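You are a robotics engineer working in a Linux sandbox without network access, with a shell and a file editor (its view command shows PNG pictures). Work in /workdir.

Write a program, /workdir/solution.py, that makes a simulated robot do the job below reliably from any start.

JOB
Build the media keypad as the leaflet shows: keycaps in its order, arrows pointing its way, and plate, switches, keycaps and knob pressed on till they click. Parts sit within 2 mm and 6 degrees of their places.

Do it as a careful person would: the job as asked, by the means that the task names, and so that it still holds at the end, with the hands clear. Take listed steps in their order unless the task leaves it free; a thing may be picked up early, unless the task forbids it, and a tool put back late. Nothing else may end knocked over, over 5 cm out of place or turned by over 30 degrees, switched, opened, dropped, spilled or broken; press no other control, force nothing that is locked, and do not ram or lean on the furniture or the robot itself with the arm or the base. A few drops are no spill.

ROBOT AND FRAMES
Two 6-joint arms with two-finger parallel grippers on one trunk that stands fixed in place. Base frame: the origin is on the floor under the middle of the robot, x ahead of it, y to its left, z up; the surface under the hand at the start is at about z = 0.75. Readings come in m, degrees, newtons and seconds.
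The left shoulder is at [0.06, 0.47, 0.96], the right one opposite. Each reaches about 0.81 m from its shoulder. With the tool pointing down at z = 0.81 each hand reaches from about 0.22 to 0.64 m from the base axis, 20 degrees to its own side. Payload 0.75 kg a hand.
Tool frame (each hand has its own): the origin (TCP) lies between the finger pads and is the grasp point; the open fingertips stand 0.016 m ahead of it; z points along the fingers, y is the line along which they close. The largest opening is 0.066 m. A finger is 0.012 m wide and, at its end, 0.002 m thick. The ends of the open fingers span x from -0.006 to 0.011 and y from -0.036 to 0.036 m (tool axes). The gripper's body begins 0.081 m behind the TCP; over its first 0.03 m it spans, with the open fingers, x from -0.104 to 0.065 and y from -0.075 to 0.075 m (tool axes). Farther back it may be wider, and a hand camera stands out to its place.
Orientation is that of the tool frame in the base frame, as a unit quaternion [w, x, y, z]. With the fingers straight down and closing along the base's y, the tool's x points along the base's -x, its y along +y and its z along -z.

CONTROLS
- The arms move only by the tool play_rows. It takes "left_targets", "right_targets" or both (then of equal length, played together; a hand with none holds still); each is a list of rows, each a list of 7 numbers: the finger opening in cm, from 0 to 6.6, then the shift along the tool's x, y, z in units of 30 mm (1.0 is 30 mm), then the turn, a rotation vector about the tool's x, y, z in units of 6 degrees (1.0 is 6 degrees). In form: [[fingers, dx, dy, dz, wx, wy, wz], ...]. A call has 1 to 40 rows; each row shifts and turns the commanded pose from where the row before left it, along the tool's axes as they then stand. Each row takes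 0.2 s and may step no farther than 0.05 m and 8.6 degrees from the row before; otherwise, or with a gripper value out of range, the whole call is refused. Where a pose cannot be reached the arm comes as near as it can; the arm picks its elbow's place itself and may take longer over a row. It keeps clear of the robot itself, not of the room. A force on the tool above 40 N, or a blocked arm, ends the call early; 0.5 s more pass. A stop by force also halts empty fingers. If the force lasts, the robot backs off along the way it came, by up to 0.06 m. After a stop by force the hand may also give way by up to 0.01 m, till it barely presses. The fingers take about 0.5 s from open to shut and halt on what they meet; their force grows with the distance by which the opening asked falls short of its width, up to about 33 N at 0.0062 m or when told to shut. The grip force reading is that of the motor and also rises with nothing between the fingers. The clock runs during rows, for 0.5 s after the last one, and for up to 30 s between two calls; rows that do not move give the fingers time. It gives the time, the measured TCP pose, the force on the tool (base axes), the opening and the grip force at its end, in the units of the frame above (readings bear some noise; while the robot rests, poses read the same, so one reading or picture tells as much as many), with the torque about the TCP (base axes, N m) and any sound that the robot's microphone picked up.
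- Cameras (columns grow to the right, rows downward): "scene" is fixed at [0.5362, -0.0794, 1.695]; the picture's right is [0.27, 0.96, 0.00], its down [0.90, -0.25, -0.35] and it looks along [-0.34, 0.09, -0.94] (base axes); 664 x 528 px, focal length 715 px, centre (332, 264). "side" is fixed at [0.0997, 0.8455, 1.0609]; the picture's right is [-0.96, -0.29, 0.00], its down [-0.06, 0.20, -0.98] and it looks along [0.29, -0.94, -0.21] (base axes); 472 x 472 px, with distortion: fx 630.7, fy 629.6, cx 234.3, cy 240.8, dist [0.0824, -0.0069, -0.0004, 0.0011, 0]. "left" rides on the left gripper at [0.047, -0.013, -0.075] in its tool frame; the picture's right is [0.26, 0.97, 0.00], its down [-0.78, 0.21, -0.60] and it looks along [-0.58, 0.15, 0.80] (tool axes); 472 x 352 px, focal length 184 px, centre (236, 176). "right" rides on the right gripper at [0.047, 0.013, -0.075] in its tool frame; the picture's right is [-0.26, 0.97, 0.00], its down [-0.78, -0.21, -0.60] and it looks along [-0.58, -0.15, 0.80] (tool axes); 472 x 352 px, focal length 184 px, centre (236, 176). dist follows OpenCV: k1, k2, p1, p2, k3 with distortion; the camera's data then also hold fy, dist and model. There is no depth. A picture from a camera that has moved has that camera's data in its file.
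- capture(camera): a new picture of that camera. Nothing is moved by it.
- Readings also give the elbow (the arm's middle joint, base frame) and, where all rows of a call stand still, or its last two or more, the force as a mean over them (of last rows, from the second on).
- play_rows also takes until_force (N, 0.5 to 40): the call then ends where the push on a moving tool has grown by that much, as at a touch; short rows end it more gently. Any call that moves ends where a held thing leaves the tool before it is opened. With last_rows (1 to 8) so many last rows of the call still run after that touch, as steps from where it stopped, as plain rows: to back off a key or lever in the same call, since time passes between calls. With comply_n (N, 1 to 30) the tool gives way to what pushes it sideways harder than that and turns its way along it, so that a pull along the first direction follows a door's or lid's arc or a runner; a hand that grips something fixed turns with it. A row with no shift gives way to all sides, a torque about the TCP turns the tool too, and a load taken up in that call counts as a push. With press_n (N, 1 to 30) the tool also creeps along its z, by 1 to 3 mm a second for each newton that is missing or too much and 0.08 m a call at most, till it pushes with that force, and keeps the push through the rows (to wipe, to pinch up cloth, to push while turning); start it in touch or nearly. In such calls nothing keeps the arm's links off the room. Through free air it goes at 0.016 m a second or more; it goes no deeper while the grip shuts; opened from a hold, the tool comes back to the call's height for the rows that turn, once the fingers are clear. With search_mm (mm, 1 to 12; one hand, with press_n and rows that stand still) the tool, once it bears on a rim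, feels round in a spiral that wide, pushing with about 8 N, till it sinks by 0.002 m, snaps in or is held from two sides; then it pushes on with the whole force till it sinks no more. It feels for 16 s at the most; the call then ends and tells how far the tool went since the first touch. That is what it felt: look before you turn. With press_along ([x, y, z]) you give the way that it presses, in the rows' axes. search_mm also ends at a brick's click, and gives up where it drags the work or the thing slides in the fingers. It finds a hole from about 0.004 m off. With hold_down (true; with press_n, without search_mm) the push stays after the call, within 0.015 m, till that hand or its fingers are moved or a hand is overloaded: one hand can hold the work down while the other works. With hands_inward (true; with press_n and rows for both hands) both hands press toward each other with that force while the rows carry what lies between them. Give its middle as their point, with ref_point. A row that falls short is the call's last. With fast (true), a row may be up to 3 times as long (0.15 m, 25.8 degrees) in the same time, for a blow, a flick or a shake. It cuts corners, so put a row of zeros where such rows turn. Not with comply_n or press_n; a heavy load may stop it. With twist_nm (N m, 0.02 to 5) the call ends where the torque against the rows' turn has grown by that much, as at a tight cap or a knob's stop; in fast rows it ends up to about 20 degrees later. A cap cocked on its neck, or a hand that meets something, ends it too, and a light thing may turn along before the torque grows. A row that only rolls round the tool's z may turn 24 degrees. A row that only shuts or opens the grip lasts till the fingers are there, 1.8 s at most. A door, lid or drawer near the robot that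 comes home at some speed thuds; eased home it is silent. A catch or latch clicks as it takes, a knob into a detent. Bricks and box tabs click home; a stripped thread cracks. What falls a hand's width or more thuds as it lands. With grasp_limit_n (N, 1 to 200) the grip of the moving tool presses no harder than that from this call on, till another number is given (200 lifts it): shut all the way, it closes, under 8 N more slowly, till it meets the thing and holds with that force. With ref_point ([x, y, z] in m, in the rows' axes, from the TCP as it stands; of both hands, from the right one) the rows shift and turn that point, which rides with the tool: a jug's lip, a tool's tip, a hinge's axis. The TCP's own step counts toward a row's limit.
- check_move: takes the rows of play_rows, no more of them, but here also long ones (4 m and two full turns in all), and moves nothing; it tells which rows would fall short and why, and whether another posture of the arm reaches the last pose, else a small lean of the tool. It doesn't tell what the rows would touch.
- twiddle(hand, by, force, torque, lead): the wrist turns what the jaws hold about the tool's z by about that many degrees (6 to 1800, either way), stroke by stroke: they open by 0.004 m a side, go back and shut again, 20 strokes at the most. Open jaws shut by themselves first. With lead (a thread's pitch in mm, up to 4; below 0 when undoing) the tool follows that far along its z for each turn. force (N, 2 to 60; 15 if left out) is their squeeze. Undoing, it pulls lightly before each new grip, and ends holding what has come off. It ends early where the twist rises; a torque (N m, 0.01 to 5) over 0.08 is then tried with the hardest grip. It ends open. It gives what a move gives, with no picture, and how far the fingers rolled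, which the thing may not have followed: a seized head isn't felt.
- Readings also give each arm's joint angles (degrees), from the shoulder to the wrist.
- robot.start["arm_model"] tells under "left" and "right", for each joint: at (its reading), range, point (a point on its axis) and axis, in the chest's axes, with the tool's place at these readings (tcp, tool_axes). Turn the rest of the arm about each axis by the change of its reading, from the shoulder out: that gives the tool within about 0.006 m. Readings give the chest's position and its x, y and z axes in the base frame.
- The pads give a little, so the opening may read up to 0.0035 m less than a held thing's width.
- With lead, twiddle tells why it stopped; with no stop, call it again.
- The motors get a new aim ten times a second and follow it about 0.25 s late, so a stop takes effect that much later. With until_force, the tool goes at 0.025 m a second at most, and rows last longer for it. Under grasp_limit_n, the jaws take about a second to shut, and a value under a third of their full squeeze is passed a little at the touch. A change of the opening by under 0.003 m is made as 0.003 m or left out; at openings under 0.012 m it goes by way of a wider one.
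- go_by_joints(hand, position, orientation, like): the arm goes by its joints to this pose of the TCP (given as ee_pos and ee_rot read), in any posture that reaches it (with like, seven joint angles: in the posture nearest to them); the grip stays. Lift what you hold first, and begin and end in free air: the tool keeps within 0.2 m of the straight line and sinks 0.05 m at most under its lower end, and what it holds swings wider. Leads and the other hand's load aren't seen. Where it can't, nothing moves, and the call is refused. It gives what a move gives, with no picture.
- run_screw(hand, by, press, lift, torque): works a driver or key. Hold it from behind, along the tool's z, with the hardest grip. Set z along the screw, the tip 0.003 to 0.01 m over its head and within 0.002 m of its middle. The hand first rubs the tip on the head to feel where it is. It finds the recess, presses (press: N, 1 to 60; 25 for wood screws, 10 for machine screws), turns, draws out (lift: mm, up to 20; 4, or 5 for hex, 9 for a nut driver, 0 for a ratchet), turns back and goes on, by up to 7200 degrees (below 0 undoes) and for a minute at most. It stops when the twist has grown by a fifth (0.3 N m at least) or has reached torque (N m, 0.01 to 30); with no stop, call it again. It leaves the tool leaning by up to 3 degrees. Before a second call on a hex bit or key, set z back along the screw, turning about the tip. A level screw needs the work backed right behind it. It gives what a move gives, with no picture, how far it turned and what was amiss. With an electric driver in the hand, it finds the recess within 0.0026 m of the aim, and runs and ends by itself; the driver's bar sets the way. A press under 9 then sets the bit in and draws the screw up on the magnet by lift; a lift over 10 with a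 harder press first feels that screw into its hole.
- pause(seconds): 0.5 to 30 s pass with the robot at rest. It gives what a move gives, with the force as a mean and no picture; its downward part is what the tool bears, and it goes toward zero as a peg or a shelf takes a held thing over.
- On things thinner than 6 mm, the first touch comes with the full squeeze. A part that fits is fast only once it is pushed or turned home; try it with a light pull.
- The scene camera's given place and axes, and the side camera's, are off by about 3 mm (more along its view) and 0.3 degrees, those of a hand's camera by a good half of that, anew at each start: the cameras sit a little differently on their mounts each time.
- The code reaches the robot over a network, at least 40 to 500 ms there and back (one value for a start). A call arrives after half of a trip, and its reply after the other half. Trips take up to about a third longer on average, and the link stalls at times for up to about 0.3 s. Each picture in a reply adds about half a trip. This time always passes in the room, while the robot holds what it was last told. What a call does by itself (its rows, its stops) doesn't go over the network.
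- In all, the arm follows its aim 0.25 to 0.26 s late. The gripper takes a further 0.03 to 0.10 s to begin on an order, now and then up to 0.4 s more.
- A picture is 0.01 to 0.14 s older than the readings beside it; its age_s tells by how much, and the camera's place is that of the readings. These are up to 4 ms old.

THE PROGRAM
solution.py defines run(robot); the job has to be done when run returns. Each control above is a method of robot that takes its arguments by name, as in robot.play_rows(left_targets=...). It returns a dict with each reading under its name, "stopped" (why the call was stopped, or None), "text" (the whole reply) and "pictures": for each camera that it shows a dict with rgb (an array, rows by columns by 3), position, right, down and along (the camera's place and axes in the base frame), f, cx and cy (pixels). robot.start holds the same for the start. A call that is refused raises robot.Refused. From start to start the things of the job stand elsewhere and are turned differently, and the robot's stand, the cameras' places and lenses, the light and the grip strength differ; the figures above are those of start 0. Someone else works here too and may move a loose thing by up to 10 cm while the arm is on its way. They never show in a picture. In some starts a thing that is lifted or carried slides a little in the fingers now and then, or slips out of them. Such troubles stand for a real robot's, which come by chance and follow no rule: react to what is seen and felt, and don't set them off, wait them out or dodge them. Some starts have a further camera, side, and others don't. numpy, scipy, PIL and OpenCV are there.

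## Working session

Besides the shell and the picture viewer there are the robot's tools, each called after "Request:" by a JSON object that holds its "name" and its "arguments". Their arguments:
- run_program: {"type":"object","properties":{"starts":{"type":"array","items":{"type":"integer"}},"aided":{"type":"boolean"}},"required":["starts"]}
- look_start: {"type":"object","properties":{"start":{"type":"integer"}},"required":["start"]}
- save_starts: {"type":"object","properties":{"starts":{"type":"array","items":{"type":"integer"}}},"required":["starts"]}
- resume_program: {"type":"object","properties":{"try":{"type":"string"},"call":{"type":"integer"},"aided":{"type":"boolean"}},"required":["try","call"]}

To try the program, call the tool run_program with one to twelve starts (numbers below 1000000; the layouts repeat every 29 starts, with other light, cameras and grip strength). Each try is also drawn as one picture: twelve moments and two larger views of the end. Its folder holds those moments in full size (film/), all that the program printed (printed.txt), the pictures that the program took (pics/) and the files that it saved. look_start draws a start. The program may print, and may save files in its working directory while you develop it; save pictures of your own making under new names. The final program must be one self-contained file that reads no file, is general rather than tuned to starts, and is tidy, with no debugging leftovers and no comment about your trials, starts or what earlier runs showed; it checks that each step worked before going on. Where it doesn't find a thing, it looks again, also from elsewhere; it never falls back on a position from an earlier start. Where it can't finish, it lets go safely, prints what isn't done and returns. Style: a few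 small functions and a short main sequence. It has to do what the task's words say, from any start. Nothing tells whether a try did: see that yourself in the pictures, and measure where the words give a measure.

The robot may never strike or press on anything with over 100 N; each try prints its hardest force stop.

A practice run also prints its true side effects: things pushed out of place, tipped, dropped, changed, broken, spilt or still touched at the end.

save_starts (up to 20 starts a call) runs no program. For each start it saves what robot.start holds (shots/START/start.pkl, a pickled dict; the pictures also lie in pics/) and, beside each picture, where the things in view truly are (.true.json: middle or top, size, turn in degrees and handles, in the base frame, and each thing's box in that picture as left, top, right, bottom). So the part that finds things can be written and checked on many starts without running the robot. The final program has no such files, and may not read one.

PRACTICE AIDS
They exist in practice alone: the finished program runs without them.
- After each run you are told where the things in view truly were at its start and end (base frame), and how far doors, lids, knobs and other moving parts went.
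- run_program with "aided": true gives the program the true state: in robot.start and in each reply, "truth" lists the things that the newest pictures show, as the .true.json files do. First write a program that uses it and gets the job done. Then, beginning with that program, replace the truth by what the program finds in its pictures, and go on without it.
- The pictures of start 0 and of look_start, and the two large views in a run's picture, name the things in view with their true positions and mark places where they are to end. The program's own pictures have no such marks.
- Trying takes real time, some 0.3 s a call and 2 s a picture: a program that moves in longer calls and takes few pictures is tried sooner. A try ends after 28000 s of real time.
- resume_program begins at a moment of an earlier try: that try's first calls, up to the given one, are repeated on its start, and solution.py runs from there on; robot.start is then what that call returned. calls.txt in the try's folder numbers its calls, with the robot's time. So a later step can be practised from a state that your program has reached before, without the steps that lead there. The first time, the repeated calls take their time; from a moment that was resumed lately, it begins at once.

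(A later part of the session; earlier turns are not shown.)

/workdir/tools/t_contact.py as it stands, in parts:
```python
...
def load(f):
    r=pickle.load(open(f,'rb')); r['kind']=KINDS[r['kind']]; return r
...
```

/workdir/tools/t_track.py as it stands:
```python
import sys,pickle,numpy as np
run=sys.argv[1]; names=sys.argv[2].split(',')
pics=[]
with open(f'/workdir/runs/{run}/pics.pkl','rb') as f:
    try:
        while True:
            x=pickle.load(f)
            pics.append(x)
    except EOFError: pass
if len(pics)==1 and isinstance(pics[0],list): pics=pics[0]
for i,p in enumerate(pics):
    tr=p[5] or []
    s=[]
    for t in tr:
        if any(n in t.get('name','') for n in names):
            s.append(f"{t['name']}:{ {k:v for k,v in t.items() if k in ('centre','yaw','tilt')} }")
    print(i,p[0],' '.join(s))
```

```bash
cd /workdir; grep -v "settle\|slide\|push " runs/068_start358/out.txt | cut -c1-330 | awk '/fit_small .* switch 22.1/{f=1} f' | head -90; python3 - <<'E'
import pickle
P=pickle.load(open('/workdir/runs/068_start358/pics.pkl','rb'))
print([(i,p[0]) for i,p in enumerate(P[:110]) if p[0] in('scene','survey')])
E
```

```text
 > fit_small #310 t541  switch 22.100
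  > inspect #310 t541  Thing(None [432.  74. 767.])
   pic42 red ke 1.31 T0 | red ke 1.31 T0 | red ke 1.14 T0 | red ke 1.12 T0 | red ke 1.12 T0
  < Thing(red keycap [434.  71. 766.] T0) True
  > inspect #316 t550  Thing(None [344. 107. 767.])
   pic44 blue k 1.42 T0 | blue k 1.42 T0 | blue k 1.27 T0 | blue k 1.26 T0 | blue k 1.26 T0
  < Thing(blue keycap [346. 103. 766.] T0) True
  > inspect #322 t561  Thing(None [297. 167. 767.])
   pic46 green  1.30 T0 | green  1.29 T0 | green  1.15 T3 | green  1.14 T3 | green  1.14 T1
  < Thing(green keycap [301. 165. 766.] T0) True
  > inspect #328 t573  Thing(None [356. 149. 767.])
   pic48 knob 1.23 T1 | knob 1.22 T1 | knob 1.22 T1 | knob 1.21 T1 | knob 1.06 T3
  < Thing(knob [355. 148. 769.] T1) True
  > inspect #334 t584  Thing(None [337. -66. 767.])
   pic50 yellow 1.35 T0 | yellow 1.35 T0 | yellow 1.15 T0 | yellow 1.14 T0 | yellow 1.13 T1
  < Thing(yellow keycap [336. -68. 766.] T0) True
  > survey #344 t604 
  < survey 
  > inspect #348 t613  Thing(None [214. -55. 756.])
   pic53 white  0.81 T179 | white  0.80 T179 | white  0.64 T178 | white  0.54 T169 | switch 0.48 T146
  < Thing(white keycap [210. -56. 755.] T179) True
  > inspect #355 t626  Thing(None [432.  74. 767.])
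   pic55 red ke 1.33 T0 | red ke 1.32 T0 | red ke 1.13 T0 | red ke 1.12 T0 | red ke 1.12 T0
  < Thing(red keycap [434.  71. 766.] T0) True
  > inspect #361 t636  Thing(None [344. 107. 767.])
   pic57 blue k 1.42 T0 | blue k 1.42 T0 | blue k 1.26 T0 | blue k 1.25 T0 | blue k 1.25 T0
  < Thing(blue keycap [346. 103. 766.] T0) True
  > inspect #367 t647  Thing(None [297. 169. 767.])
   pic59 green  1.28 T0 | green  1.28 T0 | green  1.13 T3 | green  1.13 T4 | green  1.13 T0
  < Thing(green keycap [301. 165. 766.] T0) True
  > inspect #373 t659  Thing(None [356. 149. 767.])
   pic61 knob 1.17 T0 | knob 1.16 T0 | knob 1.14 T0 | knob 1.14 T0 | knob 1.02 T2
  < Thing(knob [355. 148. 769.] T0) True
  > inspect #379 t671  Thing(None [337. -66. 767.])
   pic63 yellow 1.35 T0 | yellow 1.35 T0 | yellow 1.15 T0 | yellow 1.13 T0 | yellow 1.12 T0
  < Thing(yellow keycap [336. -68. 766.] T0) True
  > put_right #427 t749  switch
   > tip_off #427 t749  -1.000
    > take_big #427 t749  keypad
     > choose_big_grasp #427 t749  keypad False -1.000
     < choose_big_grasp 0.561 1 [-11.5 0.0 20.0 0.0 180.0 0.0] 46 [0. 0. 0.]
     > measure_big #427 t749  keypad
      measure_big pic74 q0.80 [-1.3 0.7 -0.4 0.0 -0.0 -0.4]
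      measure_big pic74 q0.53 [1.2 -0.7 -0.4 0.0 0.1 -0.5]
     width 0.0458
    < take_big [322.0 221.0 761.0 0.0 0.0 174.8]
    measure_held_big pic75 q0.70 [0.3 -0.5 -0.2 0.2 -0.0 -0.0]
    measure_held_big pic76 q0.68 [-0.1 0.0 -0.0 -0.0 0.1 0.0]
    > lay_down #450 t798  keypad
     measure_held_big pic77 q0.68 [-0.0 -0.0 0.0 -0.0 -0.0 0.0]
     > lower #454 t806 left 6
     < lower 0.299
    > survey #463 t823 
    < survey 
   > measure_big #467 t832  keypad
    measure_big pic79 q0.76 [0.3 -0.6 0.2 -0.0 0.1 0.3]
    measure_big pic79 q0.48 [-0.3 0.6 0.2 0.1 -0.0 0.3]
   > press_on #471 t842 left 5.600
   < press_on False
  < put_right False
  TROUBLE a switch is missing
 > recover #486 t868 
  > free_hands #486 t868 
  > survey #488 t871 
  < survey 
 > fit_small #495 t884  switch 22.100
  > inspect #495 t884  Thing(None [214. -55. 756.])
   pic82 white  0.79 T179 | white  0.76 T179 | white  0.65 T178 | white  0.51 T0 | white  0.49 T0
  < Thing(white keycap [210. -57. 755.] T179) True
  > inspect #502 t897  Thing(None [211. 300. 756.])
   pic84 white  0.30 T0 | white  0.28 T0 | switch 0.27 T104 | white  0.26 T99 | white  0.24 T179
   pic85 white  0.31 T99 | white  0.30 T99 | switch 0.30 T104 | switch 0.29 T0 | switch 0.28 T103
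   pic86 switch 0.24 T104 | switch 0.24 T0 | white  0.23 T0 | white  0.21 T179 | white  0.21 T0
  < Thing(None [211. 300. 756.]) False
  > inspect #514 t923  Thing(None [432.  74. 767.])
   pic88 red ke 1.27 T0 | red ke 1.26 T0 | red ke 1.10 T0 | red ke 1.10 T0 | red ke 1.10 T0
  < Thing(red keycap [433.  71. 766.] T0) True
  > inspect #520 t937  Thing(None [344. 107. 767.])
   pic90 blue k 1.40 T0 | blue k 1.40 T0 | blue k 1.23 T0 | blue k 1.23 T0 | blue k 1.22 T1
  < Thing(blue keycap [345. 104. 766.] T0) True
  > inspect #526 t947  Thing(None [297. 169. 767.])
   pic92 green  1.37 T0 | green  1.37 T0 | green  1.21 T1 | green  1.21 T1 | green  1.20 T1
  < Thing(green keycap [301. 166. 766.] T0) True
  > inspect #532 t958  Thing(None [356. 149. 767.])
   pic94 knob 1.20 T1 | knob 1.19 T1 | knob 1.19 T1 | knob 1.19 T0 | knob 1.04 T2
  < Thing(knob [355. 149. 769.] T1) True
  > inspect #538 t967  Thing(None [336. -65. 767.])
   pic96 yellow 1.34 T0 | yellow 1.34 T0 | yellow 1.16 T1 | yellow 1.14 T1 | yellow 1.13 T1
  < Thing(yellow keycap [336. -69. 766.] T0) True
  > survey #548 t988 
[(0, 'scene'), (51, 'scene'), (78, 'scene'), (80, 'scene'), (97, 'scene')]
```

```bash
cd /workdir; grep -v "settle\|slide\|push " runs/068_start353/out.txt | cut -c1-200 | head -150; cd tools; python3 t_track.py 068_start353 plate,circuit,case | sed -e "s/keypad //g;s/'centre': //g;s/'//g" | head -48 | cut -c1-220
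```

```text
 > get_ready #0 t0 
  > calibrate #6 t13 right 
  > calibrate #30 t38 left 
 > fit_circuit_board #50 t57 
  > back_on_stands #50 t57  circuit board
  > take_big #50 t57  case
   > choose_big_grasp #50 t57  case False 0
   < choose_big_grasp 3.487 1 [11.5 -0.0 20.0 -180.0 0.0 0.0] 46 [0. 0. 0.]
   > measure_big #50 t57  case
    measure_big pic1 q0.70 [0.0 0.2 0.5 -0.1 -0.5 0.9]
    measure_big pic1 q0.70 [-0.0 -0.2 0.5 0.1 0.5 0.9]
   width 0.0456
  < take_big [461.4 141.8 761.0 -0.0 -0.0 -135.1]
  > lay_down #61 t70  case
   measure_held_big pic2 q0.80 [1.0 0.2 -0.2 0.3 0.7 -0.1]
   > lower #65 t74 left 6
   < lower 5.325
   measure_held_big pic3 q0.80 [0.0 0.0 -0.0 0.1 -0.1 -0.0]
   > lower #78 t92 left 6
   < lower 5.850
   measure_held_big pic4 q0.80 [0.0 -0.0 -0.0 -0.1 -0.0 -0.0]
   > lower #85 t100 left 6
   < lower 7.844
   measure_held_big pic5 q0.79 [-0.0 0.0 -0.0 0.1 -0.0 0.0]
   > lower #91 t108 left 6
   < lower 8.543
   measure_held_big pic6 q0.81 [-0.0 -0.0 -0.0 -0.0 0.0 -0.0]
   > lower #96 t113 left 6
   < lower 0.371
  > put_on_pins #109 t133  circuit board case 5.800
   > take_big #109 t133  circuit board case
    > choose_big_grasp #109 t133  circuit board False 0
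    < choose_big_grasp 0.713 1 [-3.5 0.0 12.5 -180.0 0.0 0.0] 40 [ 0.  0. -0.]
    > measure_big #109 t133  case
     measure_big pic7 q0.86 [-0.3 -1.5 0.5 -0.0 -0.2 0.5]
     measure_big pic7 q0.86 [0.3 1.5 0.5 0.0 0.2 0.5]
    > measure_big #112 t139  circuit board
     measure_big pic8 q0.70 [-0.2 0.2 -0.7 0.0 0.2 -0.1]
     measure_big pic8 q0.48 [0.3 -0.2 -0.7 -0.0 -0.1 -0.1]
    width 0.0387
   < take_big [460.6 143.1 780.7 -0.0 0.2 45.4]
   > lay_down #125 t160  circuit board 5.800
    measure_held_big pic9 q0.67 [0.4 0.1 0.5 0.6 -0.4 0.3]
    > lower #129 t168 left 5.800
    < lower 0.252
   > measure_big #137 t179  circuit board
    measure_big pic10 q0.51 [0.3 -0.4 0.7 -0.2 -0.5 -0.1]
    measure_big pic10 q0.44 [-1.9 -0.0 3.3 0.1 1.4 0.4]
 > fit_plate #140 t181 
  > back_on_stands #140 t181  plate
  > measure_big #140 t181  circuit board
   measure_big pic11 q0.57 [1.5 0.7 2.7 -0.1 -1.0 0.4]
   measure_big pic11 q0.43 [-1.5 -0.7 3.0 0.1 1.1 0.5]
  > fit_circuit_board #143 t183 
   > back_on_stands #143 t183  circuit board
    > take_big #143 t183  circuit board
     > choose_big_grasp #143 t183  circuit board True 0
     < choose_big_grasp 1.040 1 [52.0 -3.5 18.6 127.3 127.3 -0.0] 12 [0.1 0.  0. ]
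     > measure_big #143 t183  circuit board
      measure_big pic12 q0.58 [-2.3 -0.3 -2.1 -0.2 0.2 -0.2]
      measure_big pic12 q0.42 [-3.7 0.3 -1.7 0.2 -0.8 -0.2]
     width 0.0047
     TROUBLE the circuit board is not in the left hand as it should be
 > recover #153 t196 
  > free_hands #153 t196 
  > find_big #156 t199  circuit board
   > survey #156 t199 
   < survey 
  > survey #167 t225 
  < survey 
 > fit_plate #171 t234 
  > back_on_stands #171 t234  plate
  > measure_big #171 t234  circuit board
   measure_big pic16 q0.50 [-4.4 -0.8 -1.0 0.0 -0.3 -0.1]
   measure_big pic16 q0.44 [-0.9 0.7 -0.6 -0.1 -0.8 -0.5]
  > fit_circuit_board #175 t239 
   > back_on_stands #175 t239  circuit board
    > take_big #175 t239  circuit board
     > choose_big_grasp #175 t239  circuit board True 0
     < choose_big_grasp 2.641 0 [52.0 3.5 18.6 -127.3 127.3 0.0] 12 [0.1 0.  0. ]
     > measure_big #175 t239  circuit board
      measure_big pic17 q0.48 [0.5 -0.1 -3.3 0.1 1.0 -0.6]
      measure_big pic17 q0.34 [-1.0 -0.1 -3.6 -0.1 -1.7 -0.3]
     width 0.0109
    < take_big [536.7 304.7 769.0 -0.0 -0.0 -90.1]
    > lay_down #186 t253  circuit board
     measure_held_big pic18 q0.70 [-0.1 0.4 -0.2 -0.2 1.2 0.3]
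     > lower #190 t259 left 6
     < lower -0.217
   > put_on_pins #201 t275  circuit board case 5.800
    > take_big #201 t275  circuit board case
     > choose_big_grasp #201 t275  circuit board False 0
     < choose_big_grasp 0.703 1 [-3.5 0.0 12.5 -180.0 0.0 0.0] 40 [ 0.  0. -0.]
     > measure_big #201 t275  case
      measure_big pic19 q0.87 [1.1 -0.4 -0.1 -0.1 -0.0 0.2]
      measure_big pic19 q0.87 [-1.1 0.4 -0.0 0.1 0.0 0.2]
     > measure_big #204 t280  circuit board
      measure_big pic20 q0.69 [-0.5 0.0 -0.6 -0.0 0.3 0.3]
      measure_big pic20 q0.47 [0.6 -0.0 -0.6 -0.0 -0.2 0.2]
     width 0.0387
    < take_big [459.6 142.6 780.6 0.1 0.2 45.6]
    > lay_down #215 t296  circuit board 5.800
     measure_held_big pic21 q0.69 [0.0 0.2 0.9 1.3 -0.3 0.0]
     > lower #219 t304 left 5.800
     < lower 0.595
    > measure_big #227 t316  circuit board
     measure_big pic22 q0.59 [1.7 0.4 3.2 -0.1 -1.6 0.3]
     measure_big pic22 q0.39 [-1.6 -0.2 1.8 0.1 0.7 0.5]
    TROUBLE the circuit board does not lie on its pins
 > recover #230 t318 
  > free_hands #230 t318 
  > survey #232 t320 
  < survey 
 > fit_plate #239 t329 
  > back_on_stands #239 t329  plate
  > measure_big #239 t329  circuit board
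   measure_big pic24 q0.55 [-4.1 -0.8 -0.8 0.2 0.8 -0.4]
   measure_big pic24 q0.45 [2.6 0.6 -0.9 -0.0 -1.1 -0.4]
  > fit_circuit_board #243 t334 
   > back_on_stands #243 t334  circuit board
    > take_big #243 t334  circuit board
     > choose_big_grasp #243 t334  circuit board True 0
     < choose_big_grasp 2.214 0 [52.0 3.5 18.6 -127.3 127.3 0.0] 12 [0.1 0.  0. ]
     > measure_big #243 t334  circuit board
      measure_big pic25 q0.56 [1.8 0.2 -2.9 0.0 0.9 0.2]
      measure_big pic25 q0.43 [-7.9 -0.3 -3.2 0.1 -0.8 0.3]
     width 0.0109
    < take_big [536.7 304.7 769.0 -0.0 -0.0 -90.1]
    > lay_down #259 t356  circuit board
     measure_held_big pic26 q0.67 [0.0 -0.1 0.1 -0.1 -0.0 0.1]
     > lower #263 t362 left 6
     < lower -0.870
   > put_on_pins #268 t368  circuit board case 5.800
    > take_big #268 t368  circuit board case
     > choose_big_grasp #268 t368  circuit board False 0
     < choose_big_grasp 0.703 1 [-3.5 0.0 12.5 -180.0 0.0 0.0] 40 [ 0.  0. -0.]
     > measure_big #268 t368  case
      measure_big pic27 q0.87 [-0.1 -0.1 0.1 -0.0 0.0 0.1]
      measure_big pic27 q0.87 [0.1 0.1 0.1 0.0 -0.0 0.1]
     > measure_big #271 t373  circuit board
      measure_big pic28 q0.70 [-0.5 -1.0 -0.8 0.0 0.1 -0.1]
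      measure_big pic28 q0.48 [-0.3 1.0 -0.8 -0.0 -0.5 -0.1]
     width 0.0387
    < take_big [459.5 142.7 780.7 0.1 0.2 45.8]
    > lay_down #281 t388  circuit board 5.800
     measure_held_big pic29 q0.68 [0.1 0.1 0.4 1.0 -0.2 0.1]
     > lower #285 t397 left 5.800
     < lower -0.028
    > measure_big #292 t406  circuit board
     measure_big pic30 q0.57 [1.6 0.4 3.3 -0.1 -1.5 0.3]
0 scene case:{[0.48, 0.098, 0.774], yaw: 157.0, tilt: 0} circuit board:{[0.535, 0.305, 0.779], yaw: -90.0, tilt: 0} switch plate:{[0.445, 0.305, 0.771], yaw: -90.0, tilt: 0}
1 measure_big case:{[0.48, 0.098, 0.774], yaw: 157.0, tilt: 0} circuit board:{[0.535, 0.305, 0.779], yaw: -90.0, tilt: 0} switch plate:{[0.445, 0.305, 0.771], yaw: -90.0, tilt: 0}
2 lay_down case:{[0.457, 0.145, 0.78], yaw: -135.0, tilt: 1} circuit board:{[0.535, 0.305, 0.779], yaw: -90.0, tilt: 0} switch plate:{[0.445, 0.305, 0.771], yaw: -90.0, tilt: 0}
3 lower case:{[0.458, 0.144, 0.78], yaw: -135.0, tilt: 1} circuit board:{[0.535, 0.305, 0.779], yaw: -90.0, tilt: 0} switch plate:{[0.445, 0.305, 0.771], yaw: -90.0, tilt: 0}
4 lower case:{[0.457, 0.145, 0.78], yaw: -135.0, tilt: 1} circuit board:{[0.535, 0.305, 0.779], yaw: -90.0, tilt: 0} switch plate:{[0.445, 0.305, 0.771], yaw: -90.0, tilt: 0}
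5 lower case:{[0.458, 0.144, 0.781], yaw: -135.0, tilt: 1} circuit board:{[0.535, 0.305, 0.779], yaw: -90.0, tilt: 0} switch plate:{[0.445, 0.305, 0.771], yaw: -90.0, tilt: 0}
6 lower case:{[0.458, 0.143, 0.783], yaw: -135.0, tilt: 0} circuit board:{[0.535, 0.305, 0.779], yaw: -90.0, tilt: 0} switch plate:{[0.445, 0.305, 0.771], yaw: -90.0, tilt: 0}
7 measure_big case:{[0.459, 0.143, 0.774], yaw: -134.0, tilt: 0} circuit board:{[0.535, 0.305, 0.779], yaw: -90.0, tilt: 0} switch plate:{[0.445, 0.305, 0.771], yaw: -90.0, tilt: 0}
8 measure_big case:{[0.459, 0.143, 0.774], yaw: -134.0, tilt: 0} circuit board:{[0.535, 0.305, 0.779], yaw: -90.0, tilt: 0} switch plate:{[0.445, 0.305, 0.771], yaw: -90.0, tilt: 0} case screw:{[0.702, 0.407, 0.756], yaw
9 lay_down case:{[0.459, 0.143, 0.774], yaw: -134.0, tilt: 0} circuit board:{[0.46, 0.144, 0.803], yaw: 46.0, tilt: 0} switch plate:{[0.445, 0.305, 0.771], yaw: -90.0, tilt: 0}
10 measure_big case:{[0.459, 0.143, 0.774], yaw: -134.0, tilt: 0} circuit board:{[0.459, 0.143, 0.79], yaw: 46.0, tilt: 0} switch plate:{[0.445, 0.305, 0.771], yaw: -90.0, tilt: 0}
11 measure_big case:{[0.459, 0.143, 0.774], yaw: -134.0, tilt: 0} circuit board:{[0.459, 0.143, 0.79], yaw: 46.0, tilt: 0} switch plate:{[0.445, 0.305, 0.771], yaw: -90.0, tilt: 0}
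12 measure_big case:{[0.459, 0.143, 0.774], yaw: -134.0, tilt: 0} circuit board:{[0.459, 0.143, 0.79], yaw: 46.0, tilt: 0} switch plate:{[0.445, 0.305, 0.771], yaw: -90.0, tilt: 0}
13 scene case:{[0.459, 0.142, 0.774], yaw: -134.0, tilt: 0} circuit board:{[0.459, 0.142, 0.79], yaw: 46.0, tilt: 0} switch plate:{[0.445, 0.305, 0.771], yaw: -90.0, tilt: 0}
14 survey case:{[0.459, 0.142, 0.774], yaw: -134.0, tilt: 0} circuit board:{[0.459, 0.142, 0.79], yaw: 46.0, tilt: 0} switch plate:{[0.445, 0.305, 0.771], yaw: -90.0, tilt: 0}
15 scene case:{[0.459, 0.142, 0.774], yaw: -134.0, tilt: 0} circuit board:{[0.459, 0.142, 0.79], yaw: 46.0, tilt: 0} switch plate:{[0.445, 0.305, 0.771], yaw: -90.0, tilt: 0}
16 measure_big case:{[0.459, 0.142, 0.774], yaw: -134.0, tilt: 0} circuit board:{[0.459, 0.142, 0.79], yaw: 46.0, tilt: 0} switch plate:{[0.445, 0.305, 0.771], yaw: -90.0, tilt: 0}
17 measure_big case:{[0.459, 0.142, 0.774], yaw: -134.0, tilt: 0} circuit board:{[0.459, 0.142, 0.79], yaw: 46.0, tilt: 0} switch plate:{[0.445, 0.305, 0.771], yaw: -90.0, tilt: 0}
18 lay_down case:{[0.458, 0.142, 0.774], yaw: -134.0, tilt: 0} circuit board:{[0.534, 0.305, 0.791], yaw: -90.0, tilt: 1} switch plate:{[0.445, 0.305, 0.771], yaw: -90.0, tilt: 0}
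19 measure_big case:{[0.458, 0.142, 0.774], yaw: -134.0, tilt: 0} circuit board:{[0.535, 0.305, 0.779], yaw: -90.0, tilt: 0} switch plate:{[0.445, 0.305, 0.771], yaw: -90.0, tilt: 0}
20 measure_big case:{[0.458, 0.142, 0.774], yaw: -134.0, tilt: 0} circuit board:{[0.535, 0.305, 0.779], yaw: -90.0, tilt: 0} switch plate:{[0.445, 0.305, 0.771], yaw: -90.0, tilt: 0} case screw:{[0.702, 0.407, 0.756], ya
21 lay_down case:{[0.458, 0.142, 0.774], yaw: -134.0, tilt: 0} circuit board:{[0.459, 0.142, 0.804], yaw: 46.0, tilt: 0} switch plate:{[0.445, 0.305, 0.771], yaw: -90.0, tilt: 0}
22 measure_big case:{[0.458, 0.142, 0.774], yaw: -134.0, tilt: 0} circuit board:{[0.457, 0.142, 0.79], yaw: 46.0, tilt: 0} switch plate:{[0.445, 0.305, 0.771], yaw: -90.0, tilt: 0}
23 scene case:{[0.458, 0.142, 0.774], yaw: -134.0, tilt: 0} circuit board:{[0.457, 0.142, 0.79], yaw: 46.0, tilt: 0} switch plate:{[0.445, 0.305, 0.771], yaw: -90.0, tilt: 0}
24 measure_big case:{[0.458, 0.142, 0.774], yaw: -134.0, tilt: 0} circuit board:{[0.457, 0.142, 0.79], yaw: 46.0, tilt: 0} switch plate:{[0.445, 0.305, 0.771], yaw: -90.0, tilt: 0}
25 measure_big case:{[0.458, 0.142, 0.774], yaw: -134.0, tilt: 0} circuit board:{[0.457, 0.142, 0.79], yaw: 46.0, tilt: 0} switch plate:{[0.445, 0.305, 0.771], yaw: -90.0, tilt: 0}
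26 lay_down case:{[0.458, 0.142, 0.774], yaw: -134.0, tilt: 0} circuit board:{[0.536, 0.305, 0.792], yaw: -90.0, tilt: 1} switch plate:{[0.445, 0.305, 0.771], yaw: -90.0, tilt: 0}
27 measure_big case:{[0.458, 0.142, 0.774], yaw: -134.0, tilt: 0} circuit board:{[0.534, 0.305, 0.779], yaw: -90.0, tilt: 0} switch plate:{[0.445, 0.305, 0.771], yaw: -90.0, tilt: 0}
28 measure_big case:{[0.458, 0.142, 0.774], yaw: -134.0, tilt: 0} circuit board:{[0.534, 0.305, 0.779], yaw: -90.0, tilt: 0} switch plate:{[0.445, 0.305, 0.771], yaw: -90.0, tilt: 0} case screw:{[0.702, 0.407, 0.756], ya
29 lay_down case:{[0.458, 0.142, 0.774], yaw: -134.0, tilt: 0} circuit board:{[0.458, 0.143, 0.804], yaw: 46.0, tilt: 0} switch plate:{[0.445, 0.305, 0.771], yaw: -90.0, tilt: 0}
30 measure_big case:{[0.458, 0.142, 0.774], yaw: -134.0, tilt: 0} circuit board:{[0.457, 0.142, 0.79], yaw: 46.0, tilt: 0} switch plate:{[0.445, 0.305, 0.771], yaw: -90.0, tilt: 0}
31 scene case:{[0.458, 0.142, 0.774], yaw: -134.0, tilt: 0} circuit board:{[0.457, 0.142, 0.79], yaw: 46.0, tilt: 0} switch plate:{[0.445, 0.305, 0.771], yaw: -90.0, tilt: 0}
32 measure_big case:{[0.458, 0.142, 0.774], yaw: -134.0, tilt: 0} circuit board:{[0.457, 0.142, 0.79], yaw: 46.0, tilt: 0} switch plate:{[0.445, 0.305, 0.771], yaw: -90.0, tilt: 0}
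33 measure_big case:{[0.458, 0.142, 0.774], yaw: -134.0, tilt: 0} circuit board:{[0.457, 0.142, 0.79], yaw: 46.0, tilt: 0} switch plate:{[0.445, 0.305, 0.771], yaw: -90.0, tilt: 0}
34 measure_big case:{[0.458, 0.142, 0.774], yaw: -134.0, tilt: 0} circuit board:{[0.457, 0.142, 0.79], yaw: 46.0, tilt: 0} switch plate:{[0.445, 0.305, 0.771], yaw: -90.0, tilt: 0}
35 lay_down case:{[0.458, 0.142, 0.774], yaw: -134.0, tilt: 0} circuit board:{[0.457, 0.142, 0.79], yaw: 46.0, tilt: 0} switch plate:{[0.458, 0.144, 0.799], yaw: 46.0, tilt: 2}
36 measure_big case:{[0.458, 0.142, 0.774], yaw: -134.0, tilt: 0} circuit board:{[0.458, 0.142, 0.79], yaw: 46.0, tilt: 0} switch plate:{[0.458, 0.142, 0.785], yaw: 46.0, tilt: 0}
37 scene case:{[0.458, 0.142, 0.774], yaw: -134.0, tilt: 0} circuit board:{[0.458, 0.142, 0.79], yaw: 46.0, tilt: 0} switch plate:{[0.458, 0.142, 0.785], yaw: 46.0, tilt: 0}
38 measure_big case:{[0.458, 0.142, 0.774], yaw: -134.0, tilt: 0} circuit board:{[0.458, 0.142, 0.79], yaw: 46.0, tilt: 0} switch plate:{[0.458, 0.142, 0.785], yaw: 46.0, tilt: 0}
39 lay_down case:{[0.457, 0.143, 0.774], yaw: -134.0, tilt: 0} circuit board:{[0.457, 0.143, 0.79], yaw: 46.0, tilt: 0} switch plate:{[0.446, 0.305, 0.786], yaw: 90.0, tilt: 1}
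40 measure_big case:{[0.457, 0.143, 0.774], yaw: -134.0, tilt: 0} circuit board:{[0.457, 0.143, 0.79], yaw: 46.0, tilt: 0} switch plate:{[0.469, 0.07, 0.777], yaw: 102.0, tilt: 10}
41 measure_big case:{[0.457, 0.143, 0.774], yaw: -134.0, tilt: 0} circuit board:{[0.457, 0.143, 0.79], yaw: 46.0, tilt: 0} switch plate:{[0.469, 0.07, 0.777], yaw: 102.0, tilt: 10}
42 scene case:{[0.457, 0.143, 0.774], yaw: -134.0, tilt: 0} circuit board:{[0.457, 0.143, 0.79], yaw: 46.0, tilt: 0} switch plate:{[0.469, 0.07, 0.777], yaw: 102.0, tilt: 10}
43 survey case:{[0.457, 0.143, 0.774], yaw: -134.0, tilt: 0} circuit board:{[0.457, 0.143, 0.79], yaw: 46.0, tilt: 0} switch plate:{[0.469, 0.07, 0.777], yaw: 102.0, tilt: 10}
44 survey case:{[0.457, 0.143, 0.774], yaw: -134.0, tilt: 0} circuit board:{[0.457, 0.143, 0.79], yaw: 46.0, tilt: 0} switch plate:{[0.469, 0.07, 0.777], yaw: 102.0, tilt: 10}
45 survey case:{[0.457, 0.143, 0.774], yaw: -134.0, tilt: 0} circuit board:{[0.457, 0.143, 0.79], yaw: 46.0, tilt: 0} switch plate:{[0.469, 0.07, 0.777], yaw: 102.0, tilt: 10}
46 survey case:{[0.457, 0.143, 0.774], yaw: -134.0, tilt: 0} circuit board:{[0.457, 0.143, 0.79], yaw: 46.0, tilt: 0} switch plate:{[0.469, 0.07, 0.777], yaw: 102.0, tilt: 10}
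47 scene case:{[0.457, 0.143, 0.774], yaw: -134.0, tilt: 0} circuit board:{[0.457, 0.143, 0.79], yaw: 46.0, tilt: 0} switch plate:{[0.469, 0.07, 0.777], yaw: 102.0, tilt: 10}
```

```bash
cd /workdir; ls; wc -l src/*; cat src/l_build.py
```

```text
bak
exp
pics
runs
shots
solution.py
src
start0
tmp
tools
  130 src/a_base.py
  168 src/b_shapes.py
  135 src/c_view.py
  188 src/d_arm.py
   70 src/e_room.py
   84 src/f_bench.py
   34 src/g_cal.py
  152 src/h_parts.py
  176 src/i_bench.py
  132 src/j_plan.py
  165 src/k_handle.py
  378 src/l_build.py
 1812 total
# ---------------------------------------------------------------- moving the long parts

CIRCUIT_SEAT, PLATE_SEAT, PLATE_REST, PIN_TOP = 19.2, 20.6, 21.5, 25
KEY_TWINS = shift(KEY_X[:, None, None] * MM * X) @ HALF_TURNS @ shift(-KEY_X[2] * MM * X)     # moves that lay key on key
ASIDE = np.array([(0, 0)] * 5 + [(size * x, size * y) for size in (0.8, 1.6) for x, y in ((1, 0), (-1, 0), (0, 1), (0, -1))]) * MM


def lower(arm, goal, entry):
    """Lowers the held part, which meets its counterpart `entry` mm above the goal; gives how many mm above it stays."""
    arm.settle(raised(goal, entry + 2.5), -Z)
    for height in np.linspace(entry - 2, -1, 2 if entry < 8 else 4):
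        arm.slide(raised(goal, height), 1.5 * MM)
        above = (arm.pose - goal)[2, 3] / MM
        if above > height + 5:
            break
    return above


def look_along(bench, part, tool, height):
    """A picture of the whole length of a long part, with the hand turned as `tool` is if that can be."""
    arm, level = bench.use(bench.left), flat(*carry(part.pose, np.median(part.edges[:, 2]) * Z), yaw_of(part.pose))
    offsets, faults = np.array([[-38, 25], [-18, 40], [2, 10]]), np.array([[0, 8], [4, 10], [8, 16]])     # along it and across
    poses = np.array([level @ QUARTER_TURNS[i] @ gripping(height, x=x[i % 2]) for x in offsets for i in range(4)])
    arm.grip, relief = 62 * MM, bench.relief()
    costs = effort(arm, poses, relief, arm.grip) - 20 * poses[:, :3, 0] @ tool[:3, 0] + np.tile(faults, 2).ravel()
    if costs.min() == np.inf:
        raise Trouble(f"the left hand cannot get over the {part.name}")
    travel(arm, poses[np.argmin(costs)], relief)
    return arm.look()


def measure_big(bench, part, tool):
    view = look_along(bench, part, tool, 30)
    (pose, quality), (_, reversed_quality) = [locate(view, part.edges, guess, (3, 3, 1, 0.3, 0.6, 1)) for guess in part.pose @ HALF_TURNS]
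    if quality < max(0.3, reversed_quality - 0.08):
        part.lost = True
        raise Trouble(f"the {part.name} is no longer where it was")
    part.pose = pose


def fit_leaning(bench, part, guess, eye):
    """Looks closely at a part whose height and tilt a view from afar left open; gives how well it fits, and its pose."""
    part.pose, ray = guess, eye - guess[:3, 3]
    view = look_along(bench, part, guess, 50)
    height, roll, pitch = np.mgrid[-5:26:5, -15:16:15, -12:13:4].reshape(3, -1)
    guesses = shift(np.outer(height, ray / ray[2] * MM)) @ guess @ turn(np.c_[roll, pitch, 0 * roll] * DEG) @ HALF_TURNS[:, None]
    for _ in range(2):
        fits = [refine([view], part.edges, each, (2, 2, 2, 5, 2, 1.5)) for each in guesses.reshape(-1, 4, 4)]
        pose, quality = max(fits, key=lambda fit: fit[1])
        guesses = pose @ KEY_TWINS
    return quality + 0.3 * part.painted(view, part.paint_in(view, bench.board), pose), pose


def find_big(bench, part):
    """Finds a long part that fell or was moved: roughly from afar, then with the hand camera."""
    fits = [(0, part.pose)]
    for view in overviews(bench, [bench.left]):
        for guess in bench.spot_big(view, part):
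            with suppress(Trouble):
                fits.append(fit_leaning(bench, part, guess, view.pose[:3, 3]))
            score, part.pose = max(fits, key=lambda fit: fit[0])
            if score > 0.8 - 0.05 * len(fits):
                part.lost = False
                return
    raise Trouble(f"the {part.name} is not to be found")


def measure_held_big(arm):
    """Brings the pose of the held long part up to date; it may have swung about the fingertips."""
    arm.check_hold()
    view, fits = arm.look(), []
    for swing in (0, -6, 6, -12, 12, -18, 18, -25, 25):
        guess = arm.pose @ shift(FINGERTIP) @ about(Y, swing * DEG) @ shift(-FINGERTIP) @ arm.held
        pose, quality = locate(view, arm.part.edges, guess, (2.5, 1, 1.5, 1, 2, 1))
        fits.append((quality - 0.05 * bool(swing), pose))
        if quality > 0.45:
            break
    arm.held = inv(arm.pose) @ max(fits, key=lambda fit: fit[0])[1]


def lay_down(bench, part, place, entry=6):
    """Lays the held long part on the place, trying again a little aside where it catches."""
    arm = bench.left
    travel(arm, raised(place @ inv(arm.held), 25), bench.relief(without=part))
    for aside in ASIDE:
        arm.slide(raised(place @ inv(arm.held), entry + 7))
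        measure_held_big(arm)
        goal = place @ shift([*aside, 0]) @ inv(arm.held)
        if lower(arm, goal, entry) < entry / 2 + 0.5:
            break
    arm.release()
    part.pose, part.lost = place, False
    arm.slide(backed(goal, 35))


def choose_big_grasp(bench, part, places, by_handle, off_middle):
    """The least cost of taking a long part to one of the places; that place's number; the grasp, its width and middle."""
    arm, steps = bench.left, np.arange(-2, 3)
    x, width, hold = part.handle if by_handle else (0, part.width, part.hold)
    if by_handle:
        grasps = shift(x * MM * X) @ QUARTER_TURNS[1::2] @ gripping(hold, 10 * steps[:, None] * DEG)
    else:
        grasps = HALF_TURNS @ shift(15 * steps[:, None, None] * MM * X) @ gripping(hold)
    grasps = grasps.reshape(-1, 4, 4)
    costs = effort(arm, raised(part.pose @ grasps, 5), bench.relief(without=part), (width + 12) * MM).clip(0, 99)
    costs += strain(arm, part.pose @ grasps) + (np.repeat(steps, 2) - off_middle * np.sign(-grasps[:, 0, 0])) ** 2
    costs = costs + strain(arm, places[:, None] @ grasps)
    place, grasp = np.unravel_index(np.argmin(costs), costs.shape)
    return costs.min(), place, grasps[grasp], width, np.array([x, 0, hold + 2]) * MM


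def take_big(bench, part, places, base=None, by_handle=(False,), off_middle=0):
    """Lifts a long part for the handiest of these places, which lie on the part `base` if one is given; gives that place."""
    arm, frame = bench.left, lambda: base.pose if base else np.eye(4)
    options = [choose_big_grasp(bench, part, frame() @ places, way, off_middle) for way in by_handle]
    cost, number, grasp, width, middle = min(options, key=lambda option: option[0])
    place = places[number]
    if cost == np.inf:
        part.lost = True
        raise Trouble(f"the left hand cannot get at the {part.name}")
    if base:
        measure_big(bench, base, base.pose @ place @ grasp)
    measure_big(bench, part, part.pose @ grasp)
    arm.grip, goal = (width + 12) * MM, part.pose @ grasp
    arm.shunned.append(goal)
    travel(arm, backed(goal, APPROACH), bench.relief())
    arm.slide(backed(goal, 16))
    arm.settle(backed(goal, 10), goal[:3, 2], MM)
    arm.slide(goal, 3 * MM)
    part.lost = True
    arm.take(part, part.pose, width, middle)
    arm.slide(raised(arm.pose, 40))
    return frame() @ place


def too_far(bench, poses):
    """By how many mm the keypad at these poses would lie beyond where the left hand works well."""
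    return np.maximum(gap(carry(poses, at_height(oblong(110, 1), 0)), bench.left.shoulder).max(-1) / MM - 520, 0)


def handy_places(bench):
    """A clear place for the keypad within good reach, either way round, and as near as may be to where it is."""
    pose = bench.keypad.pose
    x, y, yaw = np.mgrid[-200:100:8, -70:71:8, 0:180:15].reshape(3, -1)
    places = np.vstack([[flat(*pose[:2, 3], MAT_Z, yaw_of(pose))], bench.board @ shift(np.c_[x, y, 0 * x] * MM) @ about(Z, yaw * DEG)])
    body = carry(places, at_height(np.vstack([along_outline(oblong(160, y), 8) for y in (1, 24, 46)]), 1))
    room = bench.relief(without=bench.keypad).room(body)
    costs = too_far(bench, places) / 5 + 16 * np.exp(-room / 3) + gap(places[:, :3, 3], pose[:3, 3]) / (50 * MM)
    costs[1:] += 999 * ((room < 2) | (off_board(bench.board, body).max(1) > 0))[1:]
    return places[np.argmin(costs)] @ HALF_TURNS


def draw_keypad_near(bench):
    keypad = bench.keypad
    if too_far(bench, keypad.pose) > 40:
        places = handy_places(bench)
        if too_far(bench, places[0]) < too_far(bench, keypad.pose) - 10:
            lay_down(bench, keypad, take_big(bench, keypad, places))


def tip_off(bench, off_middle):
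    """Tilts the keypad to both sides, low over the mat, so that whatever lies loose on it slides off."""
    arm, keypad = bench.left, bench.keypad
    place = take_big(bench, keypad, handy_places(bench), off_middle=off_middle)
    relief = bench.relief(without=keypad)
    x, y, height, yaw = np.mgrid[-200:201:25, -20:21:20, 70:101:15, 0:360:30].reshape(4, -1)
    spots = carry(bench.board, np.c_[x, y, height] * MM)
    apart = gap(spots[:, None], carry(place, keypad.corners)).min(1) / MM
    for side in (-1, 1):
        points = np.vstack([hand_points(arm.width), carry(arm.held, keypad.corners)])
        poses = pointing_down(spots, yaw * DEG) @ about(X, side * np.array([[0], [25], [50], [70]]) * DEG)
        q = arm.joints_for(poses)
        able = ((q > LOWEST + np.array([0, 0, 32, 0, 30, 0]) * DEG) & (q < HIGHEST) & (abs(q - q[0]) < 2)).all((0, 2))
        able[able] = (relief.room(carry(raised(poses[1:, able], -12), points)) >= 3).all(0)
        best = np.argmax(999 * able + np.minimum(apart, 110) - height - abs(x) / 5 - abs(y) / 2)
        if able[best]:
            travel(arm, poses[0, best], relief)
            arm.play(arm.aim_for(q[[1, 2, 3, 3, 3, 3, 3, 3, 2, 1, 0], best]))
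            measure_held_big(arm)
    lay_down(bench, keypad, place)
    bench.survey()


def back_on_stands(bench, part):
    if not part.on_stands():
        by_handle = (True, False) if part.hold > 0 else (True,)       # a thin part's sides give no hold on the mat
        lay_down(bench, part, take_big(bench, part, part.home @ HALF_TURNS, by_handle=by_handle))


def put_on_pins(bench, part, base, places, entry):
    """Takes the part from its stands and lays it over the case's pins, at one of these places on the base."""
    place = take_big(bench, part, places, base)
    lay_down(bench, part, place, entry)
    measure_big(bench, part, bench.left.pose)
    if not part.lies_at(place):
        raise Trouble(f"the {part.name} does not lie on its pins")


# ---------------------------------------------------------------- building the keypad

def push_till_click(arm, most, clicks):
    """Pushes down with up to about `most` newtons till more than `clicks` were heard; gives the lowest z of the tool."""
    rest, levels = arm.joints, [arm.pose[2, 3]]
    with suppress(Stopped):
        for force in range(14, most + 1, 6):
            if arm.clicks == clicks and np.ptp(levels) < 7 * MM:
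                arm.push(rest, force, 3)
                levels.append(arm.pose[2, 3])
    arm.push(rest, 0)
    return min(levels)


def press_on(arm, top, width):
    """Presses this spot home with the fingertips this far apart; tells whether it clicked or else is firm at its height."""
    poses, clicks = top @ HALF_TURNS @ gripping(0), arm.clicks
    goal = poses[np.argmin(abs(arm.joints_for(poses) - arm.joints).max(1))]
    arm.slide(raised(goal, 14))
    arm.set_grip(width * MM)
    arm.settle(raised(goal, 7), -Z)
    arm.slide(goal, 2 * MM)
    lowest = push_till_click(arm, 56, clicks)
    arm.slide(raised(goal, 20))
    return arm.clicks > clicks or -2 * MM < goal[2, 3] - lowest < 3 * MM


def lifted(edges, height, x=0):
    return edges + np.pad([x * MM, 0, height * MM], (0, 10))


def fit_circuit_board(bench):
    back_on_stands(bench, bench.circuit)
    draw_keypad_near(bench)
    put_on_pins(bench, bench.circuit, bench.keypad, raised(HALF_TURNS, CIRCUIT_SEAT), PIN_TOP - CIRCUIT_SEAT)


def fit_plate(bench):
    arm, (plate, circuit, keypad) = bench.left, bench.big
    if not arm.clicks:
        back_on_stands(bench, plate)
        measure_big(bench, circuit, arm.pose)
        if not circuit.lies_at(raised(keypad.pose @ HALF_TURNS, CIRCUIT_SEAT)):
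            fit_circuit_board(bench)
        put_on_pins(bench, plate, circuit, raised(HALF_TURNS[:1], PLATE_REST - CIRCUIT_SEAT), PIN_TOP - PLATE_REST)
        if not press_on(arm, raised(circuit.pose, PLATE_SEAT + 5 - CIRCUIT_SEAT), 28):
            raise Trouble("the plate did not click")
    keypad.name, keypad.pose, keypad.edges = "keypad", raised(plate.pose, -PLATE_REST), lifted(PLATE_EDGES, PLATE_SEAT)
    keypad.blocks += [(oblong(160, 46), PLATE_SEAT + 5), (disc(16, KNOB_X), CIRCUIT_SEAT + 20)]
    bench.big = [keypad]


def look_at_seat(bench, seat, give):
    """Measures the held part and the keypad in one picture; gives the keypad's pose, whose height may `give` so many mm."""
    arm, keypad = bench.left, bench.keypad
    view = arm.look()
    measure_held(arm, view)
    view.hide(carry(inv(arm.true_mount()) @ arm.held, arm.part.corners))
    pose, quality = locate(view, keypad.edges, keypad.pose, (2, 2, give, 0.4, 0.4, 1), keypad.pose @ seat)
    if quality < 0.25:
        keypad.lost = True
        raise Trouble("the keypad is no longer where it was")
    return pose


def line_up(bench, seat, goal):
    """Holds the part over its seat and looks at both; gives a better goal for the tool."""
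    arm = bench.left
    arm.slide(raised(goal, arm.part.entry + 6))
    bench.keypad.pose = look_at_seat(bench, seat, 0.5)
    for tool in seated_tools(bench, seat):
        if tool[:3, 0] @ goal[:3, 0] > 0.8:
            return tool
    raise Trouble(f"the {arm.part.name} has turned in the fingers")


def has_entered(bench, seat, leeway):
    """Whether a picture shows the held part near enough to its seat to be pushed home."""
    arm = bench.left
    x, y, z = (inv(look_at_seat(bench, seat, 2) @ seat) @ arm.pose @ arm.held)[:3, 3] / MM
    return np.hypot(x, y) + max(z, 0) < arm.part.play + leeway


def insert(bench, seat, goal):
    """Pushes the held part into its seat till it clicks, trying again a little aside where it catches."""
    arm, keypad, kind = bench.left, bench.keypad, bench.left.part
    travel(arm, raised(goal, kind.entry + 20), bench.relief(without=keypad))
    for tried, aside in enumerate(ASIDE):
        goal, clicks = line_up(bench, seat, goal), arm.clicks
        lower(arm, shift(rotate(keypad.pose, np.r_[aside, 0])) @ goal, kind.entry)
        if arm.clicks > clicks or has_entered(bench, seat, tried / 4):
            push_till_click(arm, 32, clicks)
            if arm.clicks > clicks or has_entered(bench, seat, tried / 4 + 0.3):
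                break
    else:
        raise Trouble(f"the {kind.name} would not go in")
    arm.release()
    arm.slide(raised(goal, 22))
    if arm.clicks == clicks and not press_on(arm, raised(keypad.pose @ seat, kind.top), kind.width - 10):
        raise Trouble(f"the {kind.name} did not click")


def put_right(bench, kind, seat):
    """Clears the keypad of loose parts. If one has stayed in the seat, presses it home; tells whether one has."""
    arm, keypad = bench.left, bench.keypad
    bench.tips += 1
    tip_off(bench, np.sign(seat[0, 3]) * (-1) ** bench.tips)
    measure_big(bench, keypad, keypad.pose @ gripping(0))
    return press_on(arm, raised(keypad.pose @ seat, kind.top), kind.width - 10)


def fit_small(bench, kind, x):
    keypad, seat = bench.keypad, shift(np.array([x, 0, kind.seat]) * MM)
    draw_keypad_near(bench)
    try:
        if bench.wary:
            find(bench, kind, sum(KEY_X >= x) if kind is SWITCH else 1)
        bench.wary = False
        insert(bench, seat, fetch(bench, kind, seat))
    except Missing:
        if not put_right(bench, kind, seat):
            raise
    own = lifted(kind.edges, kind.seat, x)
    covered = (abs(keypad.edges[:, :2] / MM - [x, 0]) < kind.width / 2 + 0.5).all(1)
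    keypad.edges = np.vstack([keypad.edges[~covered], own[own[:, 2] > (PLATE_SEAT + 5.1) * MM]])
    keypad.blocks.append((oblong(kind.width, x=x), kind.seat + kind.corners[:, 2].max() / MM))


# ---------------------------------------------------------------- the whole job

def free_hands(bench):
    """Lifts both hands clear and puts down what they hold."""
    for arm in bench.arms:
        if arm.part and not arm.holds():
            arm.release()
        arm.slide(raised(arm.pose, 30))
        if isinstance(arm.part, Big):
            lay_down(bench, arm.part, arm.part.pose)
        elif arm.part:
            set_down(bench, arm)


def recover(bench):
    bench.wary = True
    free_hands(bench)
    for part in bench.big:
        if part.lost:
            find_big(bench, part)
    bench.survey()


def attempt(bench, step, arguments, tries=8):
    """Does the step; after any trouble it frees the hands, looks at everything anew and tries again."""
    for tried in range(1, tries + 1):
        try:
            if tried > 1 and step is not Bench.get_ready:
                recover(bench)
            return step(bench, *arguments)
        except Trouble:
            if tried == tries:
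                raise


def run(robot):
    bench = Bench(robot)
    steps = [("finding the parts", Bench.get_ready), ("the circuit board", fit_circuit_board), ("the plate", fit_plate)]
    steps += [(f"switch {number}", fit_small, SWITCH, x) for number, x in enumerate(KEY_X, 1)]
    steps += [(f"the {kind.name}", fit_small, kind, x) for kind, x in zip(KEYCAPS + [KNOB], [*KEY_X, KNOB_X])]
    for done, (_, step, *arguments) in enumerate(steps):
        try:
            attempt(bench, step, arguments)
        except Trouble as trouble:
            print(f"Stopped, as {trouble}. Not done:", ", ".join(name for name, *_ in steps[done:]))
            if not done:
                return
            with suppress(Trouble):
                free_hands(bench)
            break
    with suppress(Trouble):
        bench.park(*bench.arms)
```

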